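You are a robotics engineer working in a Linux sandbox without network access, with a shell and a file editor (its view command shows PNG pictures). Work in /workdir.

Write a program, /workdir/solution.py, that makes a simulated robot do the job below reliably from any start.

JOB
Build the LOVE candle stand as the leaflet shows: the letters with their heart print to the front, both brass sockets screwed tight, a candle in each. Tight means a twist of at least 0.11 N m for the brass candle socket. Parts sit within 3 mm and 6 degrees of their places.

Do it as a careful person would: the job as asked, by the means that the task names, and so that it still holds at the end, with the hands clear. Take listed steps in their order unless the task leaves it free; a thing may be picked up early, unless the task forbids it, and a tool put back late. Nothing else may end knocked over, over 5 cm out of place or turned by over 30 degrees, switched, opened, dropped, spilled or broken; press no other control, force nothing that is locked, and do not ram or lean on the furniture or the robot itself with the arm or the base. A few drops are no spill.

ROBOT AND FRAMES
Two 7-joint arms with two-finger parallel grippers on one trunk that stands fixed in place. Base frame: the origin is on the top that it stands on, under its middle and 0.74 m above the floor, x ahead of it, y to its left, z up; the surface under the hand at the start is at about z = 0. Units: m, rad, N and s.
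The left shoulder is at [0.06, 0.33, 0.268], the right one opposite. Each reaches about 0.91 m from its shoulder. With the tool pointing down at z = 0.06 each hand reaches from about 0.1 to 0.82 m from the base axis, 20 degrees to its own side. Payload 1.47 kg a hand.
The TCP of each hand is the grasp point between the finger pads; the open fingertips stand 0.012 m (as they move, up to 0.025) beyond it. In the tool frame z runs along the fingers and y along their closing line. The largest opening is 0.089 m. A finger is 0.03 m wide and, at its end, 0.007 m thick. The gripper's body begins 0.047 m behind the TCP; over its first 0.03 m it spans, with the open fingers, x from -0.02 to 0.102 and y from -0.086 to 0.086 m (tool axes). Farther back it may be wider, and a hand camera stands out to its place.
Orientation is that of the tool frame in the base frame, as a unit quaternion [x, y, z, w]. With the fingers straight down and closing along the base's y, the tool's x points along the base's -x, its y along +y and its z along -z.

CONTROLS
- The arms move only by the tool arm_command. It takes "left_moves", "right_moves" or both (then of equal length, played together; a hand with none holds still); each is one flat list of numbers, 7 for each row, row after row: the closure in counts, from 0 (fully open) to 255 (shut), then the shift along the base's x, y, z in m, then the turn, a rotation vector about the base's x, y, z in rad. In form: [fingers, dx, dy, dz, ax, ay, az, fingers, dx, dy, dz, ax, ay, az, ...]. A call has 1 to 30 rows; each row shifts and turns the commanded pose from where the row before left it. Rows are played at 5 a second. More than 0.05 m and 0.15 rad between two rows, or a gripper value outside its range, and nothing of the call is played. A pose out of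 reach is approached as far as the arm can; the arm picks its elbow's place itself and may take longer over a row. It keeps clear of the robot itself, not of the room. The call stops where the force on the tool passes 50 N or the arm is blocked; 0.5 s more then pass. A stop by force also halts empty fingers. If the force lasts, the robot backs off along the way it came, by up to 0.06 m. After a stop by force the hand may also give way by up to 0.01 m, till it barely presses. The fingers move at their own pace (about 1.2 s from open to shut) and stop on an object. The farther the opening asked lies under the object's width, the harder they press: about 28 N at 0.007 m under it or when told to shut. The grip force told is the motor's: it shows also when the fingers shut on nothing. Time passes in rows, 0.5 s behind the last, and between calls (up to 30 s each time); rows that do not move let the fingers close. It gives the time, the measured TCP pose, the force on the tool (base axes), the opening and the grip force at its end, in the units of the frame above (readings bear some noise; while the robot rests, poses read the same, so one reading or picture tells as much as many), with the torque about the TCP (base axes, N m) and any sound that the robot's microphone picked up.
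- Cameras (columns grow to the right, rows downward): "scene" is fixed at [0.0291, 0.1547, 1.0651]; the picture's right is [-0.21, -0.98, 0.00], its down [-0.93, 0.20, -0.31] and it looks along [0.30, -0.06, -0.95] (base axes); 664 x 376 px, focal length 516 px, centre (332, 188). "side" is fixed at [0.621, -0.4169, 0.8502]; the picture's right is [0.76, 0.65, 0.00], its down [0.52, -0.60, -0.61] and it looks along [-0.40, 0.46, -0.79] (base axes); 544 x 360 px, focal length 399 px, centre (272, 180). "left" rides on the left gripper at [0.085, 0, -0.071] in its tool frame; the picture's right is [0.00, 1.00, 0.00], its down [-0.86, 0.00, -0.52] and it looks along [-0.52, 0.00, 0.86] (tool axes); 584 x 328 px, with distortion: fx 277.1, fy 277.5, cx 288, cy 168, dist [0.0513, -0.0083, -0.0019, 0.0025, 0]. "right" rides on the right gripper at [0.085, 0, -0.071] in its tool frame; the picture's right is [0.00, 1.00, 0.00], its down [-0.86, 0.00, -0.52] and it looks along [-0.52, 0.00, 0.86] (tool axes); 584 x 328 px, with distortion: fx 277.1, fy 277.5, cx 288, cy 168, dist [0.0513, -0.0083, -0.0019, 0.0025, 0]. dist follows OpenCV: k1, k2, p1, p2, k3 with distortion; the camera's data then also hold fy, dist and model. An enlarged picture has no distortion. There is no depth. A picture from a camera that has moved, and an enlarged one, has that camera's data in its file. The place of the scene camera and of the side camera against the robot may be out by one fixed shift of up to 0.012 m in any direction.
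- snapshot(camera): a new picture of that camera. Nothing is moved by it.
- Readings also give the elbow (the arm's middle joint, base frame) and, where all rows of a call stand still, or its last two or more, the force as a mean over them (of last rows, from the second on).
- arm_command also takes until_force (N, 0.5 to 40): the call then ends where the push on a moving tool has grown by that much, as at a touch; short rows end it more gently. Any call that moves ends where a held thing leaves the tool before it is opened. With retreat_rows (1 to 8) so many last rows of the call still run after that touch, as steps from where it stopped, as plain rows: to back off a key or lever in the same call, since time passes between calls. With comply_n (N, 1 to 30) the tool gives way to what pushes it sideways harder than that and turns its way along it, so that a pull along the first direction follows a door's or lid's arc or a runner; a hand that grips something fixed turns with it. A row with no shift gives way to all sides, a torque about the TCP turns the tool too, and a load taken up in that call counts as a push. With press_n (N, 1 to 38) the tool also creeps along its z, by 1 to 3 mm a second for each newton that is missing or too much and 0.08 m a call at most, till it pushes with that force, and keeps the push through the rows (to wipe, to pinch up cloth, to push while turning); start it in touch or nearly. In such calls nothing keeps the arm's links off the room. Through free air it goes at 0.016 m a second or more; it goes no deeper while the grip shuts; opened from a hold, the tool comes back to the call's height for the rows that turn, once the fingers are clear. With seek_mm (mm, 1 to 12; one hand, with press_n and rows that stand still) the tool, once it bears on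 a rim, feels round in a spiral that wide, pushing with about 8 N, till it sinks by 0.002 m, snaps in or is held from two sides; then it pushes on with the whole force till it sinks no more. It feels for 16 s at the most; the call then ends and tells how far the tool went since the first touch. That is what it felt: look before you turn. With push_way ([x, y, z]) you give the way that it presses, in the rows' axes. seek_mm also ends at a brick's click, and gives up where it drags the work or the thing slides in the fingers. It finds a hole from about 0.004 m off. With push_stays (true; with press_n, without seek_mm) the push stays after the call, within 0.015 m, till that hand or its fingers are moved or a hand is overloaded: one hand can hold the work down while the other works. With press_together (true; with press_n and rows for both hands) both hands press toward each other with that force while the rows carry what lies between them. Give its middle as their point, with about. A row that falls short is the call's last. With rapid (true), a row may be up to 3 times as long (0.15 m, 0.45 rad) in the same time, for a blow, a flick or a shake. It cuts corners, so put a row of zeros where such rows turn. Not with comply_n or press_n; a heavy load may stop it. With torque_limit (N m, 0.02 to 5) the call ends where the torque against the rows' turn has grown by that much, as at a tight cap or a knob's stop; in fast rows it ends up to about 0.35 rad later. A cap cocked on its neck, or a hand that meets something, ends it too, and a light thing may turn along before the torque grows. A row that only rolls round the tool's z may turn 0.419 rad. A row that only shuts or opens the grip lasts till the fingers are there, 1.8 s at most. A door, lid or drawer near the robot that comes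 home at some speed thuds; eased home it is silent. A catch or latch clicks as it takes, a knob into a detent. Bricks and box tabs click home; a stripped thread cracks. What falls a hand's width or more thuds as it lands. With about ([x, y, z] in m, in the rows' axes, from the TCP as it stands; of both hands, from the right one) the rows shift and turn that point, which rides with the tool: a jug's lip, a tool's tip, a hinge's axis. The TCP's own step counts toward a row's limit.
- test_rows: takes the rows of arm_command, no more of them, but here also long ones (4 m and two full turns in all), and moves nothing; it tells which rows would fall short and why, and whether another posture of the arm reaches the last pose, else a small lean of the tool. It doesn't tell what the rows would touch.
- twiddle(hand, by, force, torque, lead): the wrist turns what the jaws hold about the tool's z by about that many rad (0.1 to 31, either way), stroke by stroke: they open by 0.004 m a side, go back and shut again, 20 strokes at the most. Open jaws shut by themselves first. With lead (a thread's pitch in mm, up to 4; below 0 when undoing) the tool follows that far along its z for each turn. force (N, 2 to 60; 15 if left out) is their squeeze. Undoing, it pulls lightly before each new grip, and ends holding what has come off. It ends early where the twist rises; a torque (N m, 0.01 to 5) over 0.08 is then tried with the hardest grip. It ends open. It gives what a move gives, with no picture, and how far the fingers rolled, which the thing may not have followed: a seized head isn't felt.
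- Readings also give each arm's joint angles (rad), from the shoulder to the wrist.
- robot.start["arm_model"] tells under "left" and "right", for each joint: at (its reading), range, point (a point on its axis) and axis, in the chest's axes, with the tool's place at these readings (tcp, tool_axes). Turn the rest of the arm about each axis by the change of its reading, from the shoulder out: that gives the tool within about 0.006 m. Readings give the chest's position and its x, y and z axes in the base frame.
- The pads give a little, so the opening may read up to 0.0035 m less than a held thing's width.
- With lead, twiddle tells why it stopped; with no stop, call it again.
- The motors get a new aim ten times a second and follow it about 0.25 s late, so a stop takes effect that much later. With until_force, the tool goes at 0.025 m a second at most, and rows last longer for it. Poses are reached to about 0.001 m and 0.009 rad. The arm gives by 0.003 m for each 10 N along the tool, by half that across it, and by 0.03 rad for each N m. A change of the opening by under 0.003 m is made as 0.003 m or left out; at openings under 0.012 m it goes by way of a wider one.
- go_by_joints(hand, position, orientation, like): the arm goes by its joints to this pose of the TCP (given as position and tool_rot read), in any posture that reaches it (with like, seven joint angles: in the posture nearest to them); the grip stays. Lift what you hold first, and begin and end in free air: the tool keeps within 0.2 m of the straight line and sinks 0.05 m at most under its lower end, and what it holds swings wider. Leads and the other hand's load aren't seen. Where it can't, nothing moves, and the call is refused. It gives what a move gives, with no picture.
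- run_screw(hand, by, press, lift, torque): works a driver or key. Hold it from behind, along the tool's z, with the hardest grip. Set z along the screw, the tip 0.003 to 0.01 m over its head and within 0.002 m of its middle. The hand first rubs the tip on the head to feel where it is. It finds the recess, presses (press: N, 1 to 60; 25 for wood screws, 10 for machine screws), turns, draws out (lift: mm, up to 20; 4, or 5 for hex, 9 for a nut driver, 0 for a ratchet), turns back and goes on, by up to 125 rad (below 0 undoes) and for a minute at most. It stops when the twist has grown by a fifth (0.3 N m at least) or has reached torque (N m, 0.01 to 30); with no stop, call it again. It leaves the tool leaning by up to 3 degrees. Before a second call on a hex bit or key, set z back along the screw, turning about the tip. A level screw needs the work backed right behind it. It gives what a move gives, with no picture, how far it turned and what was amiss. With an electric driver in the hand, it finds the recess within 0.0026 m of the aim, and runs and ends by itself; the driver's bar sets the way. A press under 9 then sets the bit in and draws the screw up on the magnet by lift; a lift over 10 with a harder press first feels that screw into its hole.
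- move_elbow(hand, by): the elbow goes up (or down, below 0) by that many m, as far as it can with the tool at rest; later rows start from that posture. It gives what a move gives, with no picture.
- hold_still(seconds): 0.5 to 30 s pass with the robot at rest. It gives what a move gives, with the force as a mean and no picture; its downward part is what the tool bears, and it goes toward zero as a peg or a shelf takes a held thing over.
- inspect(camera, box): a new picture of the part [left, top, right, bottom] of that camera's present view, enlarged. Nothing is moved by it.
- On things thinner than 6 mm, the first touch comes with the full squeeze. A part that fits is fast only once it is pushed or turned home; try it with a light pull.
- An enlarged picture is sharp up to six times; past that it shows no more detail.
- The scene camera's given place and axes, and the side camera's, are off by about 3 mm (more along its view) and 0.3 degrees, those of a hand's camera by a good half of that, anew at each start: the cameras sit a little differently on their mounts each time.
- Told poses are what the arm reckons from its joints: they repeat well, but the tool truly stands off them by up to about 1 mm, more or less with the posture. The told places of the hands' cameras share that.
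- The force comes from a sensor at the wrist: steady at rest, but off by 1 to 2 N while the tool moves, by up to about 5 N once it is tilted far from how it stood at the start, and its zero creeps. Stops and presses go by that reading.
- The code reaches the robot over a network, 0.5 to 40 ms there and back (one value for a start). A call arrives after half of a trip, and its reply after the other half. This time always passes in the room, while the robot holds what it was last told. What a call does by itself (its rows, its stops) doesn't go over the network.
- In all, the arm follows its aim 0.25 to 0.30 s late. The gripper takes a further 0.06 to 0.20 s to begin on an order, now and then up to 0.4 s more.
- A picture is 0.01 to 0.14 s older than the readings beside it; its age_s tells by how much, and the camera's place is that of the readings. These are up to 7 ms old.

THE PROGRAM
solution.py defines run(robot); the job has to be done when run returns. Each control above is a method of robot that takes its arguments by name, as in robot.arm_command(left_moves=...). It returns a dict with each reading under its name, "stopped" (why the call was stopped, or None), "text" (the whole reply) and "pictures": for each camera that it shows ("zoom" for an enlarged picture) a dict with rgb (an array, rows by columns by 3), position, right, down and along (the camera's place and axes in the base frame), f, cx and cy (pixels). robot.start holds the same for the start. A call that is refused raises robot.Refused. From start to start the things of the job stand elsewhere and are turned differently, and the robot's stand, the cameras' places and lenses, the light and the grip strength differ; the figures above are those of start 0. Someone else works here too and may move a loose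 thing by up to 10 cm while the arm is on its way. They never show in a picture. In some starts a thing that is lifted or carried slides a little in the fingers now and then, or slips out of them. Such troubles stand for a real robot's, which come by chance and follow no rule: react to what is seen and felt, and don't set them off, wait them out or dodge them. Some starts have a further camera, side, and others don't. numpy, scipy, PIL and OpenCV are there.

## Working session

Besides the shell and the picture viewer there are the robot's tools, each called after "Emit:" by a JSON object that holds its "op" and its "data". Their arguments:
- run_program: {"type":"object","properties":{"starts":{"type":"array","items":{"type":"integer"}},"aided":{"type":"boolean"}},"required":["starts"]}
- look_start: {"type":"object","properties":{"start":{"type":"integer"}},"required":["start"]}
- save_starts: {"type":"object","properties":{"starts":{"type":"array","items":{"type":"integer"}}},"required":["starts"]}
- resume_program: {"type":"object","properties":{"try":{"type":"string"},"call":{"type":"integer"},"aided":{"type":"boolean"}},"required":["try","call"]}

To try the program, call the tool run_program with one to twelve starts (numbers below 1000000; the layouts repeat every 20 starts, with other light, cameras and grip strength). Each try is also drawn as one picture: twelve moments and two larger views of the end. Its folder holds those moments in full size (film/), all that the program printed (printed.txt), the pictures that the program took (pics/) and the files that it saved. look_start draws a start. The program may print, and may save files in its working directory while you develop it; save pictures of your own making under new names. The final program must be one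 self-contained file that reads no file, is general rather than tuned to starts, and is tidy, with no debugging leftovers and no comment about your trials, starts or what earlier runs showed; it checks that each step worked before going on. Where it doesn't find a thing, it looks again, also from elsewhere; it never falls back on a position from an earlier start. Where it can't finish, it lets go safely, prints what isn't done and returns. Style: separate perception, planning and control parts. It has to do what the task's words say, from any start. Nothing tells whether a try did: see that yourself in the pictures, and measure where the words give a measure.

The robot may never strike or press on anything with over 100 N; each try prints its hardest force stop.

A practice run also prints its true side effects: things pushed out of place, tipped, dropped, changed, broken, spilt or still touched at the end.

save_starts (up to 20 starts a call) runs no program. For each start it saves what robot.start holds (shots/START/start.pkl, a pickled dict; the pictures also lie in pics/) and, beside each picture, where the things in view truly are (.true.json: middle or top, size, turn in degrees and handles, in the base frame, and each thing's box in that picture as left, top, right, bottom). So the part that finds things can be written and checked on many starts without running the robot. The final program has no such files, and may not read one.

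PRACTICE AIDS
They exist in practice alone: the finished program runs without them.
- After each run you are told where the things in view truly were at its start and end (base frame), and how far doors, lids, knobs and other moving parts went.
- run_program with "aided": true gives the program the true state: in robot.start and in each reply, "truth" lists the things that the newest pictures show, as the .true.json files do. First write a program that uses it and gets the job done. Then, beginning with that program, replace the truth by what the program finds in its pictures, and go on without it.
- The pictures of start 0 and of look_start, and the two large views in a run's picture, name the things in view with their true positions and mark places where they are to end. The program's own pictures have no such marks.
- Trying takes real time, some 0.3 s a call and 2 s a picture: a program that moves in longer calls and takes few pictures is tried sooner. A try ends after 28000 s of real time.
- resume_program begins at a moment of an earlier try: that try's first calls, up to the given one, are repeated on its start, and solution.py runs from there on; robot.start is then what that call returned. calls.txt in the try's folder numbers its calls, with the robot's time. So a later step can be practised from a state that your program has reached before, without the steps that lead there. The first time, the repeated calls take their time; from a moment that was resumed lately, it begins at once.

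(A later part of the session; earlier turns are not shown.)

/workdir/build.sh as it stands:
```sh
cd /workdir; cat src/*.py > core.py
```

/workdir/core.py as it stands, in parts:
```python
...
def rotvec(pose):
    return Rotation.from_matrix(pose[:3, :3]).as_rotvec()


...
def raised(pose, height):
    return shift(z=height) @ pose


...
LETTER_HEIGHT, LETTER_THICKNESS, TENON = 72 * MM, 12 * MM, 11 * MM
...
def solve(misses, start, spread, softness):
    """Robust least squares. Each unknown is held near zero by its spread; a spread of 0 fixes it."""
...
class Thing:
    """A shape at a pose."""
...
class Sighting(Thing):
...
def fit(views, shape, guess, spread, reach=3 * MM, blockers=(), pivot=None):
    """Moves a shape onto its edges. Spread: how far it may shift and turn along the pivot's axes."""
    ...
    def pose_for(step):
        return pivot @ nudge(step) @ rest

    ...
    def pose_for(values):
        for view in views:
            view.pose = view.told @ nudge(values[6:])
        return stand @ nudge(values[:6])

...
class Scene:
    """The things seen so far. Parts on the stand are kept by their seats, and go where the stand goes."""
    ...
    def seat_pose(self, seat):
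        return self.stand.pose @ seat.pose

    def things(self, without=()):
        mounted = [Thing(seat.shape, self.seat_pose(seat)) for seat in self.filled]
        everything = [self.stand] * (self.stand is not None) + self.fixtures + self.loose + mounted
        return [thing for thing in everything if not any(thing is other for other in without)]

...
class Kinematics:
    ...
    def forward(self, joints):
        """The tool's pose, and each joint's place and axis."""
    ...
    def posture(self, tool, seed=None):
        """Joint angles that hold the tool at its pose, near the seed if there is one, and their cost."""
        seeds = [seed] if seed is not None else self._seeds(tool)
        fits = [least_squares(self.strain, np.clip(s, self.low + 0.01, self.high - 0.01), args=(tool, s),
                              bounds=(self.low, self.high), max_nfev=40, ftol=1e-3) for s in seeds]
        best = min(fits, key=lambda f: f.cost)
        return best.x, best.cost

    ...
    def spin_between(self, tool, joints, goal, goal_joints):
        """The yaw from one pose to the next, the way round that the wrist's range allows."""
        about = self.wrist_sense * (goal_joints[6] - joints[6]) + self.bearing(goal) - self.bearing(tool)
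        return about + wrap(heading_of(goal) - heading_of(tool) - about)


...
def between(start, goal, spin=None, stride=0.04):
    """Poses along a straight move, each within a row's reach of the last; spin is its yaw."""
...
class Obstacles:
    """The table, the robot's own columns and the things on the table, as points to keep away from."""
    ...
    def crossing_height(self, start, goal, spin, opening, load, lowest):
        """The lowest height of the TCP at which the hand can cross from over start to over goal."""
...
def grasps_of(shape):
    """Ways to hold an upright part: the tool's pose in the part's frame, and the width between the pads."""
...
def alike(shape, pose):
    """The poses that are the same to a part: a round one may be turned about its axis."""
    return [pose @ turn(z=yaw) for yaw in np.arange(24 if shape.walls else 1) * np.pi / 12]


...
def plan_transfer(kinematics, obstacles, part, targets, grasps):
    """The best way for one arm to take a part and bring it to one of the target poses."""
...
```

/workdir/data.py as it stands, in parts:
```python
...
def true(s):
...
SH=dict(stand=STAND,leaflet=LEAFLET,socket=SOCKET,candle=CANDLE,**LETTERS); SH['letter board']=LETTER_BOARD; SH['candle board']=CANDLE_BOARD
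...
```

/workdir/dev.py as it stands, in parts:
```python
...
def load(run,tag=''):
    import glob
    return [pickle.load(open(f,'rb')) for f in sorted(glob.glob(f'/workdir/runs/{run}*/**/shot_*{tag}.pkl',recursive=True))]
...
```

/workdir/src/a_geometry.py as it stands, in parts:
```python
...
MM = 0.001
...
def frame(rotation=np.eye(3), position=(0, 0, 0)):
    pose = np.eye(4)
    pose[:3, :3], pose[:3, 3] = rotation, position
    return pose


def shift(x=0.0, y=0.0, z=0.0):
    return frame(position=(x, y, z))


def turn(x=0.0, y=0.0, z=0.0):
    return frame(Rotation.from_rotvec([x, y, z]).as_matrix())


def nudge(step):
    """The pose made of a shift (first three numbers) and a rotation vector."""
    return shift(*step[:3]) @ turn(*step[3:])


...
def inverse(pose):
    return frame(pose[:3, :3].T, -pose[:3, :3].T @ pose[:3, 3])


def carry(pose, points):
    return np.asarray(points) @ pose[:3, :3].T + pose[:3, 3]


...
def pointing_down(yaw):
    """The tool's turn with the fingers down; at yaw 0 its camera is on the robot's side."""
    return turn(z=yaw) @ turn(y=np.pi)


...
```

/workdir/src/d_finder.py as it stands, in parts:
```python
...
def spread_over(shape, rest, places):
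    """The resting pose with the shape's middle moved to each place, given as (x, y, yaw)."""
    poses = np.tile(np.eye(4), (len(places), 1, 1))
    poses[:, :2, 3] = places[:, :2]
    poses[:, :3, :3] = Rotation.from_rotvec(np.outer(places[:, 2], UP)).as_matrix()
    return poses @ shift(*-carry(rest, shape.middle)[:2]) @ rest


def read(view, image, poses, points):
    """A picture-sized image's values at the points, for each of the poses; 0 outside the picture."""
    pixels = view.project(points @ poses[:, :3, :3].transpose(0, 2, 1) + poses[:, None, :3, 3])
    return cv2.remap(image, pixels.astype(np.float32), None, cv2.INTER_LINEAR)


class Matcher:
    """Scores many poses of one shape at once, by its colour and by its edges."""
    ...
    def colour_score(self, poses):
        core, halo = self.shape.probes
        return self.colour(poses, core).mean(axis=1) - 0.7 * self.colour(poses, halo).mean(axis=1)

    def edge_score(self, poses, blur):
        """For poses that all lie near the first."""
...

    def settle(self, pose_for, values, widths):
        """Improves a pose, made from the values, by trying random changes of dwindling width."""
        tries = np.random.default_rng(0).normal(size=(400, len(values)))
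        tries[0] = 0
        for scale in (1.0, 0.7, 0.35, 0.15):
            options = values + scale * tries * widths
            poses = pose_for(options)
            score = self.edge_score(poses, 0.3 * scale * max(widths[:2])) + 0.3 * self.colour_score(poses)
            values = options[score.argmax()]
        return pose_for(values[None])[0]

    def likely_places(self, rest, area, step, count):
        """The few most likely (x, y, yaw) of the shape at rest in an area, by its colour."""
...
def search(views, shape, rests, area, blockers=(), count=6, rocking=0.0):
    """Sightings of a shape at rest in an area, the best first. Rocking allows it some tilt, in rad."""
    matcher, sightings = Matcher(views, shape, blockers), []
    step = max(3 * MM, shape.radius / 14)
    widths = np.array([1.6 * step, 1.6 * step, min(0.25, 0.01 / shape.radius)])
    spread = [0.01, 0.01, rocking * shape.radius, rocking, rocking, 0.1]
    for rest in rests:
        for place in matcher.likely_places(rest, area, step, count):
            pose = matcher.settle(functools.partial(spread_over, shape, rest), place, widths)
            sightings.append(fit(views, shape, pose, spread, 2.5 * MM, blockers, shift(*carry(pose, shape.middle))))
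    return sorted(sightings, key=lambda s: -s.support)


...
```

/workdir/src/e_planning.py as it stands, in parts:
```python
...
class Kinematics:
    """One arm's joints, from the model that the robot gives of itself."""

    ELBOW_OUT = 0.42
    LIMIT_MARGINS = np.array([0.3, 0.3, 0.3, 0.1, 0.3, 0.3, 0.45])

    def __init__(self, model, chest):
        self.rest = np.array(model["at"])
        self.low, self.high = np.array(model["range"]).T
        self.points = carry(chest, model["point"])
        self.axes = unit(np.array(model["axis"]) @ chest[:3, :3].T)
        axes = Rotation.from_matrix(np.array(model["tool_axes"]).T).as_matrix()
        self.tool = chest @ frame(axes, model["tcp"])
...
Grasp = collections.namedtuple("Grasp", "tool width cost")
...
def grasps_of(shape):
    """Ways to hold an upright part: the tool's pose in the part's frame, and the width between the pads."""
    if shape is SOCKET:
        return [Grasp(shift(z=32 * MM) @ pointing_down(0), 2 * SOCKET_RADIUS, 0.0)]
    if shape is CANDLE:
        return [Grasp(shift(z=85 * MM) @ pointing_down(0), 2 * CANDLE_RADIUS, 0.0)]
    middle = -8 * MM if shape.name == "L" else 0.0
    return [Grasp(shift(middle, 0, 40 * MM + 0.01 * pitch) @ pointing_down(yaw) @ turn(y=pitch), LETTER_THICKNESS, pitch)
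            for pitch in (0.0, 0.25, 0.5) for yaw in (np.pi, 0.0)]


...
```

```bash
cd /workdir && cp -r src src_w2 && python - <<'EOF'
import re
def sub(f,a,b):
    s=open(f).read(); assert s.count(a)==1,(f,a,s.count(a)); open(f,'w').write(s.replace(a,b))
sub('src/a_geometry.py','''    """The pose made of a shift (first three numbers) and a rotation vector."""
    return shift(*step[:3]) @ turn(*step[3:])
''','''    """The pose made of a shift (first three numbers) and a rotation vector; also for rows of such steps."""
    step = np.asarray(step, float)
    pose = np.zeros(step.shape[:-1] + (4, 4))
    pose[..., :3, :3] = Rotation.from_rotvec(step[..., 3:]).as_matrix()
    pose[..., :3, 3], pose[..., 3, 3] = step[..., :3], 1
    return pose
''')
sub('src/d_finder.py','''    def settle(self, pose_for, values, widths):
        """Improves a pose, made from the values, by trying random changes of dwindling width."""
        tries = np.random.default_rng(0).normal(size=(400, len(values)))
        tries[0] = 0
        for scale in (1.0, 0.7, 0.35, 0.15):
            options = values + scale * tries * widths
            poses = pose_for(options)
            score = self.edge_score(poses, 0.3 * scale * max(widths[:2])) + 0.3 * self.colour_score(poses)
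            values = options[score.argmax()]
        return pose_for(values[None])[0]
''','''    def settle(self, pose, play, pivot):
        """Improves a pose by trying random steps of dwindling size. Play: their size along the pivot's axes."""
        tries, step = np.random.default_rng(0).normal(size=(400, 6)), np.zeros(6)
        tries[0] = 0
        for scale in (1.0, 0.7, 0.35, 0.15):
            steps = step + scale * tries * play
            poses = pivot @ nudge(steps) @ inverse(pivot) @ pose
            best = np.argmax(self.edge_score(poses, 0.3 * scale * max(play[:3])) + 0.3 * self.colour_score(poses))
            step = steps[best]
        return poses[best]
''')
sub('src/d_finder.py','''    widths = np.array([1.6 * step, 1.6 * step, min(0.25, 0.01 / shape.radius)])
    spread = [0.01, 0.01, rocking * shape.radius, rocking, rocking, 0.1]
    for rest in rests:
        for place in matcher.likely_places(rest, area, step, count):
            pose = matcher.settle(functools.partial(spread_over, shape, rest), place, widths)
            sightings.append(fit(views, shape, pose, spread, 2.5 * MM, blockers, shift(*carry(pose, shape.middle))))
    return sorted(sightings, key=lambda s: -s.support)
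''','''    play = [1.6 * step, 1.6 * step, rocking * shape.radius / 2, rocking, rocking, min(0.25, 0.01 / shape.radius)]
    spread = [0.01, 0.01, rocking * shape.radius, rocking, rocking, 0.1]
    for rest in rests:
        for place in matcher.likely_places(rest, area, step, count):
            pose = spread_over(shape, rest, place[None])[0]
            pivot = shift(*carry(pose, shape.middle))
            sightings.append(fit(views, shape, matcher.settle(pose, play, pivot), spread, 2.5 * MM, blockers, pivot))
    return sorted(sightings, key=lambda s: -s.support)


def track(views, thing, spread, play, blockers, pivot):
    """Fits a thing at its known pose; if that does not convince, tries as far off as its play allows."""
    shape, pose = thing
    reach = np.clip(max(spread[:3]), 2 * MM, 4 * MM)
    seen = fit(views, shape, pose, spread, reach, blockers, pivot)
    if seen.support < 0.85:
        guess = Matcher(views, shape, blockers).settle(pose, play, pivot)
        other = fit(views, shape, guess, np.maximum(spread, np.divide(play, 3)), 2 * MM, blockers, pivot)
        seen = other if other.support > seen.support + 0.1 else seen
    return seen
''')
sub('src/e_planning.py','''    LIMIT_MARGINS = np.array([0.3, 0.3, 0.3, 0.1, 0.3, 0.3, 0.45])''','''    LIMIT_MARGINS = np.array([0.3, 0.3, 0.3, 0.3, 0.3, 0.3, 0.45])''')
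sub('src/e_planning.py','''    return [Grasp(shift(middle, 0, 40 * MM + 0.01 * pitch) @ pointing_down(yaw) @ turn(y=pitch), LETTER_THICKNESS, pitch)
            for pitch in (0.0, 0.25, 0.5) for yaw in (np.pi, 0.0)]''','''    return [Grasp(shift(middle, 0, 40 * MM + 0.01 * pitch) @ pointing_down(yaw) @ turn(y=pitch),
                  LETTER_THICKNESS, 0.4 * pitch) for pitch in (0.0, 0.25, 0.5) for yaw in (np.pi, 0.0)]''')
EOF
sh build.sh; cat data.py; python - <<'EOF'
import sys; sys.path.insert(0,'/workdir')
from data import *
d=pickle.load(open('/workdir/shots/0/start.pkl','rb')); chest=frame(np.array(d['chest axes']).T,d['chest position'])
K={h:Kinematics(d['arm_model'][h],chest) for h in ('left','right')}
print(K['left'].low,K['left'].high); print(true(2).keys())
EOF
```

```text
import glob, json
from dev import *
from m5 import truth
def views(s):
    f=glob.glob(f'/workdir/runs/0[01][019]_start{s+20}/**/views.pkl',recursive=True)[0]; out=[]
    for rgb,told,focal,centre,dist,bl in pickle.load(open(f,'rb')):
        p=dict(rgb=rgb,right=told[:3,0],down=told[:3,1],along=told[:3,2],position=told[:3,3],f=focal[0],fy=focal[1],cx=centre[0]+.5,cy=centre[1]+.5,dist=dist)
        out.append(View(p,np.eye(4),[(make_hand(89,False),b) for b in bl]))
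    return out
def true(s):
    out={}
    for t in truth(s):
        c=t['centre']; n=t['name']; y=np.radians([v for k,v in t.items() if 'turn' in k or 'yaw' in k][0])
        if n=='letter stand': k,p='stand',placed(c[0],c[1],.027,y)
        elif n.startswith('block'): k,p=n[-1].upper(),placed(c[0],c[1],.015,y)
        elif 'taper' in n: k,p='candle',placed(c[0],c[1],.003,y)
        elif 'socket' in n: k,p='socket',placed(c[0],c[1],.015,y)
        elif n=='leaflet': k,p=n,placed(c[0],c[1],0,y)@shift(y=-.096)
        else: k,p=n,placed(c[0],c[1],.015,y)
        out.setdefault(k,[]).append(p)
    return out
SH=dict(stand=STAND,leaflet=LEAFLET,socket=SOCKET,candle=CANDLE,**LETTERS); SH['letter board']=LETTER_BOARD; SH['candle board']=CANDLE_BOARD
if __name__=='__main__':
    print(truth(0)[0])
    ims=[]
    for s in (0,7,13):
        V=views(s); T=true(s)
        for v in V[:2]+V[3:]: ims.append(draw(v,[(SH[k],p) for k in T for p in T[k]] if s==0 else []))
    grid(ims,3,'tmp/a.png')
[-3.0543 -2.0246 -3.0543 -0.0524 -3.0543 -1.6581 -3.0543] [3.0543 2.0595 3.0543 3.1591 3.0543 3.1067 3.0543]
dict_keys(['stand', 'L', 'O', 'V', 'E', 'candle', 'socket', 'leaflet', 'candle board', 'letter board'])
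```

```bash
cd /workdir && cat > t_plan.py <<'EOF'
from data import *
import sys
from multiprocessing import Pool
def pinv_path(K,q,poses):
    out=[]
    for T in poses:
        for _ in range(6):
            R,P,A=K.forward(q); e=np.r_[T[:3,3]-R[:3,3],rotvec(T@inverse(R))]
            J=np.vstack([np.cross(A,R[:3,3]-P).T,A.T])
            q=np.clip(q+J.T@np.linalg.solve(J@J.T+1e-5*np.eye(6),e),K.low,K.high)
        out.append(K.forward(q)[1][3])
    return np.array(out),q
def one(s):
    d=pickle.load(open(f'shots/{s}/start.pkl','rb')); chest=frame(np.array(d['chest axes']).T,d['chest position'])
    K={h:Kinematics(d['arm_model'][h],chest) for h in ('left','right')}
    T=true(s); sc=Scene(); sc.stand=Thing(STAND,T['stand'][0]); sc.fixtures=[Thing(SH[k],T[k][0]) for k in ('leaflet','candle board','letter board')]
    sc.loose=[Thing(SH[k],p) for k in T if k in('L','O','V','E','socket','candle') for p in T[k]]
    o=f'{s:2d} by{T["letter board"][0][1,3]:.2f} e0 {d["left_elbow"][1]:.2f} '
    for seat in SEATS:
        part=[p for p in sc.loose if p.shape is seat.shape][0]; k=K['right' if seat.shape.walls else 'left']
        ob=Obstacles(sc.things([part]),[(0,0),(0.06,.33),(0.06,-.33)])
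        pl=plan_transfer(k,ob,part,alike(seat.shape,sc.seat_pose(seat)),grasps_of(seat.shape))
        sc.loose.remove(part)
        if pl.grasp is None: o+=f'| {seat.shape.name[:2]} NONE '; sc.filled.append(seat); continue
        a,b=pl.source@pl.grasp.tool,pl.target@pl.grasp.tool
        qa,qb=k.posture(a)[0],k.posture(b)[0]; spin=k.spin_between(a,qa,b,qb)
        load=Thing(seat.shape,inverse(pl.grasp.tool)); a1=raised(a,.025); b1=raised(b,seat.entry+.035)
        h=ob.crossing_height(a1,b1,spin,pl.grasp.width,load,0)
        A,B=raised(a,h-a[2,3]),raised(b,h-b[2,3])
        E,q=pinv_path(k,qa,between(a,A,None,.02)+between(A,B,spin,.02))
        o+=f'| {seat.shape.name[:2]} {pl.cost:.1f}'+('' if seat.shape.walls else f' p{pl.grasp.cost/.4:.1f} j{qa[3]:.1f} e{E[:,1].max():.2f} h{h:.2f} ')
        sc.filled.append(seat)
    return o
if __name__=='__main__':
    with Pool(4) as p:
        for o in p.imap(one,range(20)): print(o)
EOF
nproc; OMP_NUM_THREADS=1 OPENBLAS_NUM_THREADS=1 timeout 560 python t_plan.py
```

```text
2
 0 by0.45 e0 0.57 | so 0.4| so 0.4| L 0.1 p0.0 j2.7 e0.33 h0.13 | O 0.5 p0.2 j2.9 e0.24 h0.18 | V 0.4 p0.0 j2.6 e0.35 h0.17 | E 0.5 p0.0 j2.9 e0.29 h0.17 | ca 0.3| ca 0.0
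 1 by0.31 e0 0.35 | so 1.4| so 2.1| L 0.1 p0.0 j2.9 e0.33 h0.13 | O 1.5 p0.5 j3.0 e0.25 h0.18 | V 0.4 p0.0 j2.8 e0.33 h0.17 | E 1.0 p0.2 j3.0 e0.26 h0.18 | ca 0.0| ca 0.0
 2 by0.26 e0 0.34 | so 0.9| so 0.4| L 0.0 p0.0 j2.8 e0.35 h0.11 | O 0.9 p0.0 j3.0 e0.23 h0.16 | V 0.4 p0.0 j2.9 e0.33 h0.17 | E 1.9 p0.5 j3.0 e0.60 h0.18 | ca 0.0| ca 0.0
 3 by0.36 e0 0.46 | so 0.7| so 1.4| L 0.1 p0.0 j2.8 e0.34 h0.13 | O 0.9 p0.5 j2.9 e0.34 h0.18 | V 0.3 p0.0 j2.9 e0.30 h0.17 | E 2.1 p0.5 j3.0 e0.18 h0.18 | ca 0.0| ca 0.0
 4 by0.34 e0 0.38 | so 0.6| so 0.5| L 0.1 p0.0 j2.9 e0.33 h0.11 | O 1.6 p0.5 j3.1 e0.50 h0.13 | V 0.3 p0.0 j2.8 e0.35 h0.11 | E 1.6 p0.2 j3.0 e0.23 h0.16 | ca 0.0| ca 0.0
 5 by0.36 e0 0.38 | so 0.1| so 0.2| L 0.1 p0.0 j2.7 e0.32 h0.13 | O 0.5 p0.2 j3.0 e0.26 h0.18 | V 0.4 p0.0 j2.6 e0.34 h0.17 | E 0.5 p0.0 j2.9 e0.31 h0.17 | ca 0.0| ca 0.0
 6 by0.26 e0 0.33 | so 0.4| so 0.5| L 0.1 p0.0 j2.6 e0.33 h0.13 | O 0.4 p0.0 j3.0 e0.30 h0.17 | V 0.3 p0.0 j2.7 e0.33 h0.17 | E 1.1 p0.0 j3.0 e0.17 h0.17 | ca 0.0| ca 0.0
 7 by0.41 e0 0.45 | so 0.0| so 0.1| L 0.2 p0.0 j2.6 e0.34 h0.14 | O 0.3 p0.0 j2.9 e0.24 h0.11 | V 0.3 p0.0 j2.6 e0.34 h0.17 | E 0.8 p0.0 j3.0 e0.20 h0.17 | ca 0.0| ca 0.0
 8 by0.36 e0 0.43 | so 0.6| so 0.9| L 0.2 p0.0 j2.9 e0.33 h0.13 | O 1.8 p0.5 j3.0 e0.62 h0.21 | V 0.4 p0.0 j2.8 e0.31 h0.17 | E 1.3 p0.5 j2.9 e0.30 h0.18 | ca 0.0| ca 0.0
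 9 by0.31 e0 0.35 | so 0.6| so 1.2| L 0.1 p0.0 j2.9 e0.34 h0.13 | O 1.3 p0.5 j2.9 e0.63 h0.18 | V 0.3 p0.0 j2.9 e0.31 h0.17 | E 1.8 p0.5 j3.0 e0.24 h0.18 | ca 0.0| ca 0.0
10 by0.35 e0 0.42 | so 0.6| so 0.9| L 0.1 p0.0 j2.9 e0.32 h0.13 | O 1.6 p0.5 j3.0 e0.24 h0.18 | V 0.4 p0.0 j2.8 e0.32 h0.17 | E 1.1 p0.2 j3.0 e0.25 h0.18 | ca 0.0| ca 0.0
11 by0.24 e0 0.32 | so 0.2| so 0.0| L 0.0 p0.0 j2.6 e0.33 h0.11 | O 0.2 p0.0 j2.9 e0.37 h0.16 | V 0.3 p0.0 j2.7 e0.32 h0.17 | E 1.1 p0.0 j3.0 e0.19 h0.17 | ca 0.0| ca 0.0
12 by0.35 e0 0.51 | so 0.0| so 0.6| L 0.1 p0.0 j2.6 e0.33 h0.13 | O 0.4 p0.0 j3.0 e0.31 h0.13 | V 0.3 p0.0 j2.7 e0.34 h0.13 | E 0.9 p0.0 j3.0 e0.31 h0.16 | ca 0.0| ca 0.0
13 by0.21 e0 0.29 | so 2.0| so 0.4| L 0.0 p0.0 j2.7 e0.35 h0.13 | O 0.5 p0.0 j3.0 e0.31 h0.17 | V 0.3 p0.0 j2.9 e0.33 h0.17 | E 1.9 p0.0 j3.1 e0.17 h0.17 | ca 0.0| ca 0.0
14 by0.20 e0 0.29 | so 0.6| so 0.4| L 0.0 p0.0 j2.7 e0.35 h0.13 | O 0.4 p0.0 j3.0 e0.33 h0.17 | V 0.3 p0.0 j2.9 e0.33 h0.17 | E 1.8 p0.0 j3.1 e0.17 h0.17 | ca 0.0| ca 0.0
15 by0.29 e0 0.38 | so 0.2| so 0.4| L 0.1 p0.0 j2.7 e0.33 h0.13 | O 0.5 p0.0 j2.9 e0.19 h0.17 | V 0.3 p0.0 j2.7 e0.32 h0.17 | E 1.0 p0.0 j3.0 e0.19 h0.17 | ca 0.0| ca 0.0
16 by0.33 e0 0.43 | so 0.4| so 0.4| L 0.1 p0.0 j2.7 e0.33 h0.13 | O 0.7 p0.5 j2.9 e0.42 h0.12 | V 0.3 p0.0 j2.7 e0.33 h0.13 | E 0.8 p0.0 j3.0 e0.29 h0.16 | ca 0.0| ca 0.0
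17 by0.26 e0 0.29 | so 0.8| so 0.0| L 0.1 p0.0 j2.6 e0.32 h0.13 | O 0.3 p0.0 j2.9 e0.30 h0.11 | V 0.4 p0.0 j2.7 e0.32 h0.13 | E 0.9 p0.0 j3.0 e0.30 h0.16 | ca 0.3| ca 0.0
18 by0.31 e0 0.39 | so 0.6| so 1.8| L 0.1 p0.0 j2.9 e0.33 h0.13 | O 0.9 p0.5 j2.9 e0.42 h0.18 | V 0.4 p0.0 j2.9 e0.31 h0.17 | E 1.8 p0.5 j3.0 e0.24 h0.18 | ca 0.0| ca 0.0
19 by0.29 e0 0.36 | so 0.1| so 0.1| L 0.1 p0.0 j2.7 e0.32 h0.13 | O 0.5 p0.0 j3.0 e0.27 h0.13 | V 0.3 p0.0 j2.7 e0.33 h0.17 | E 1.1 p0.0 j3.0 e0.16 h0.17 | ca 0.0| ca 0.0
```

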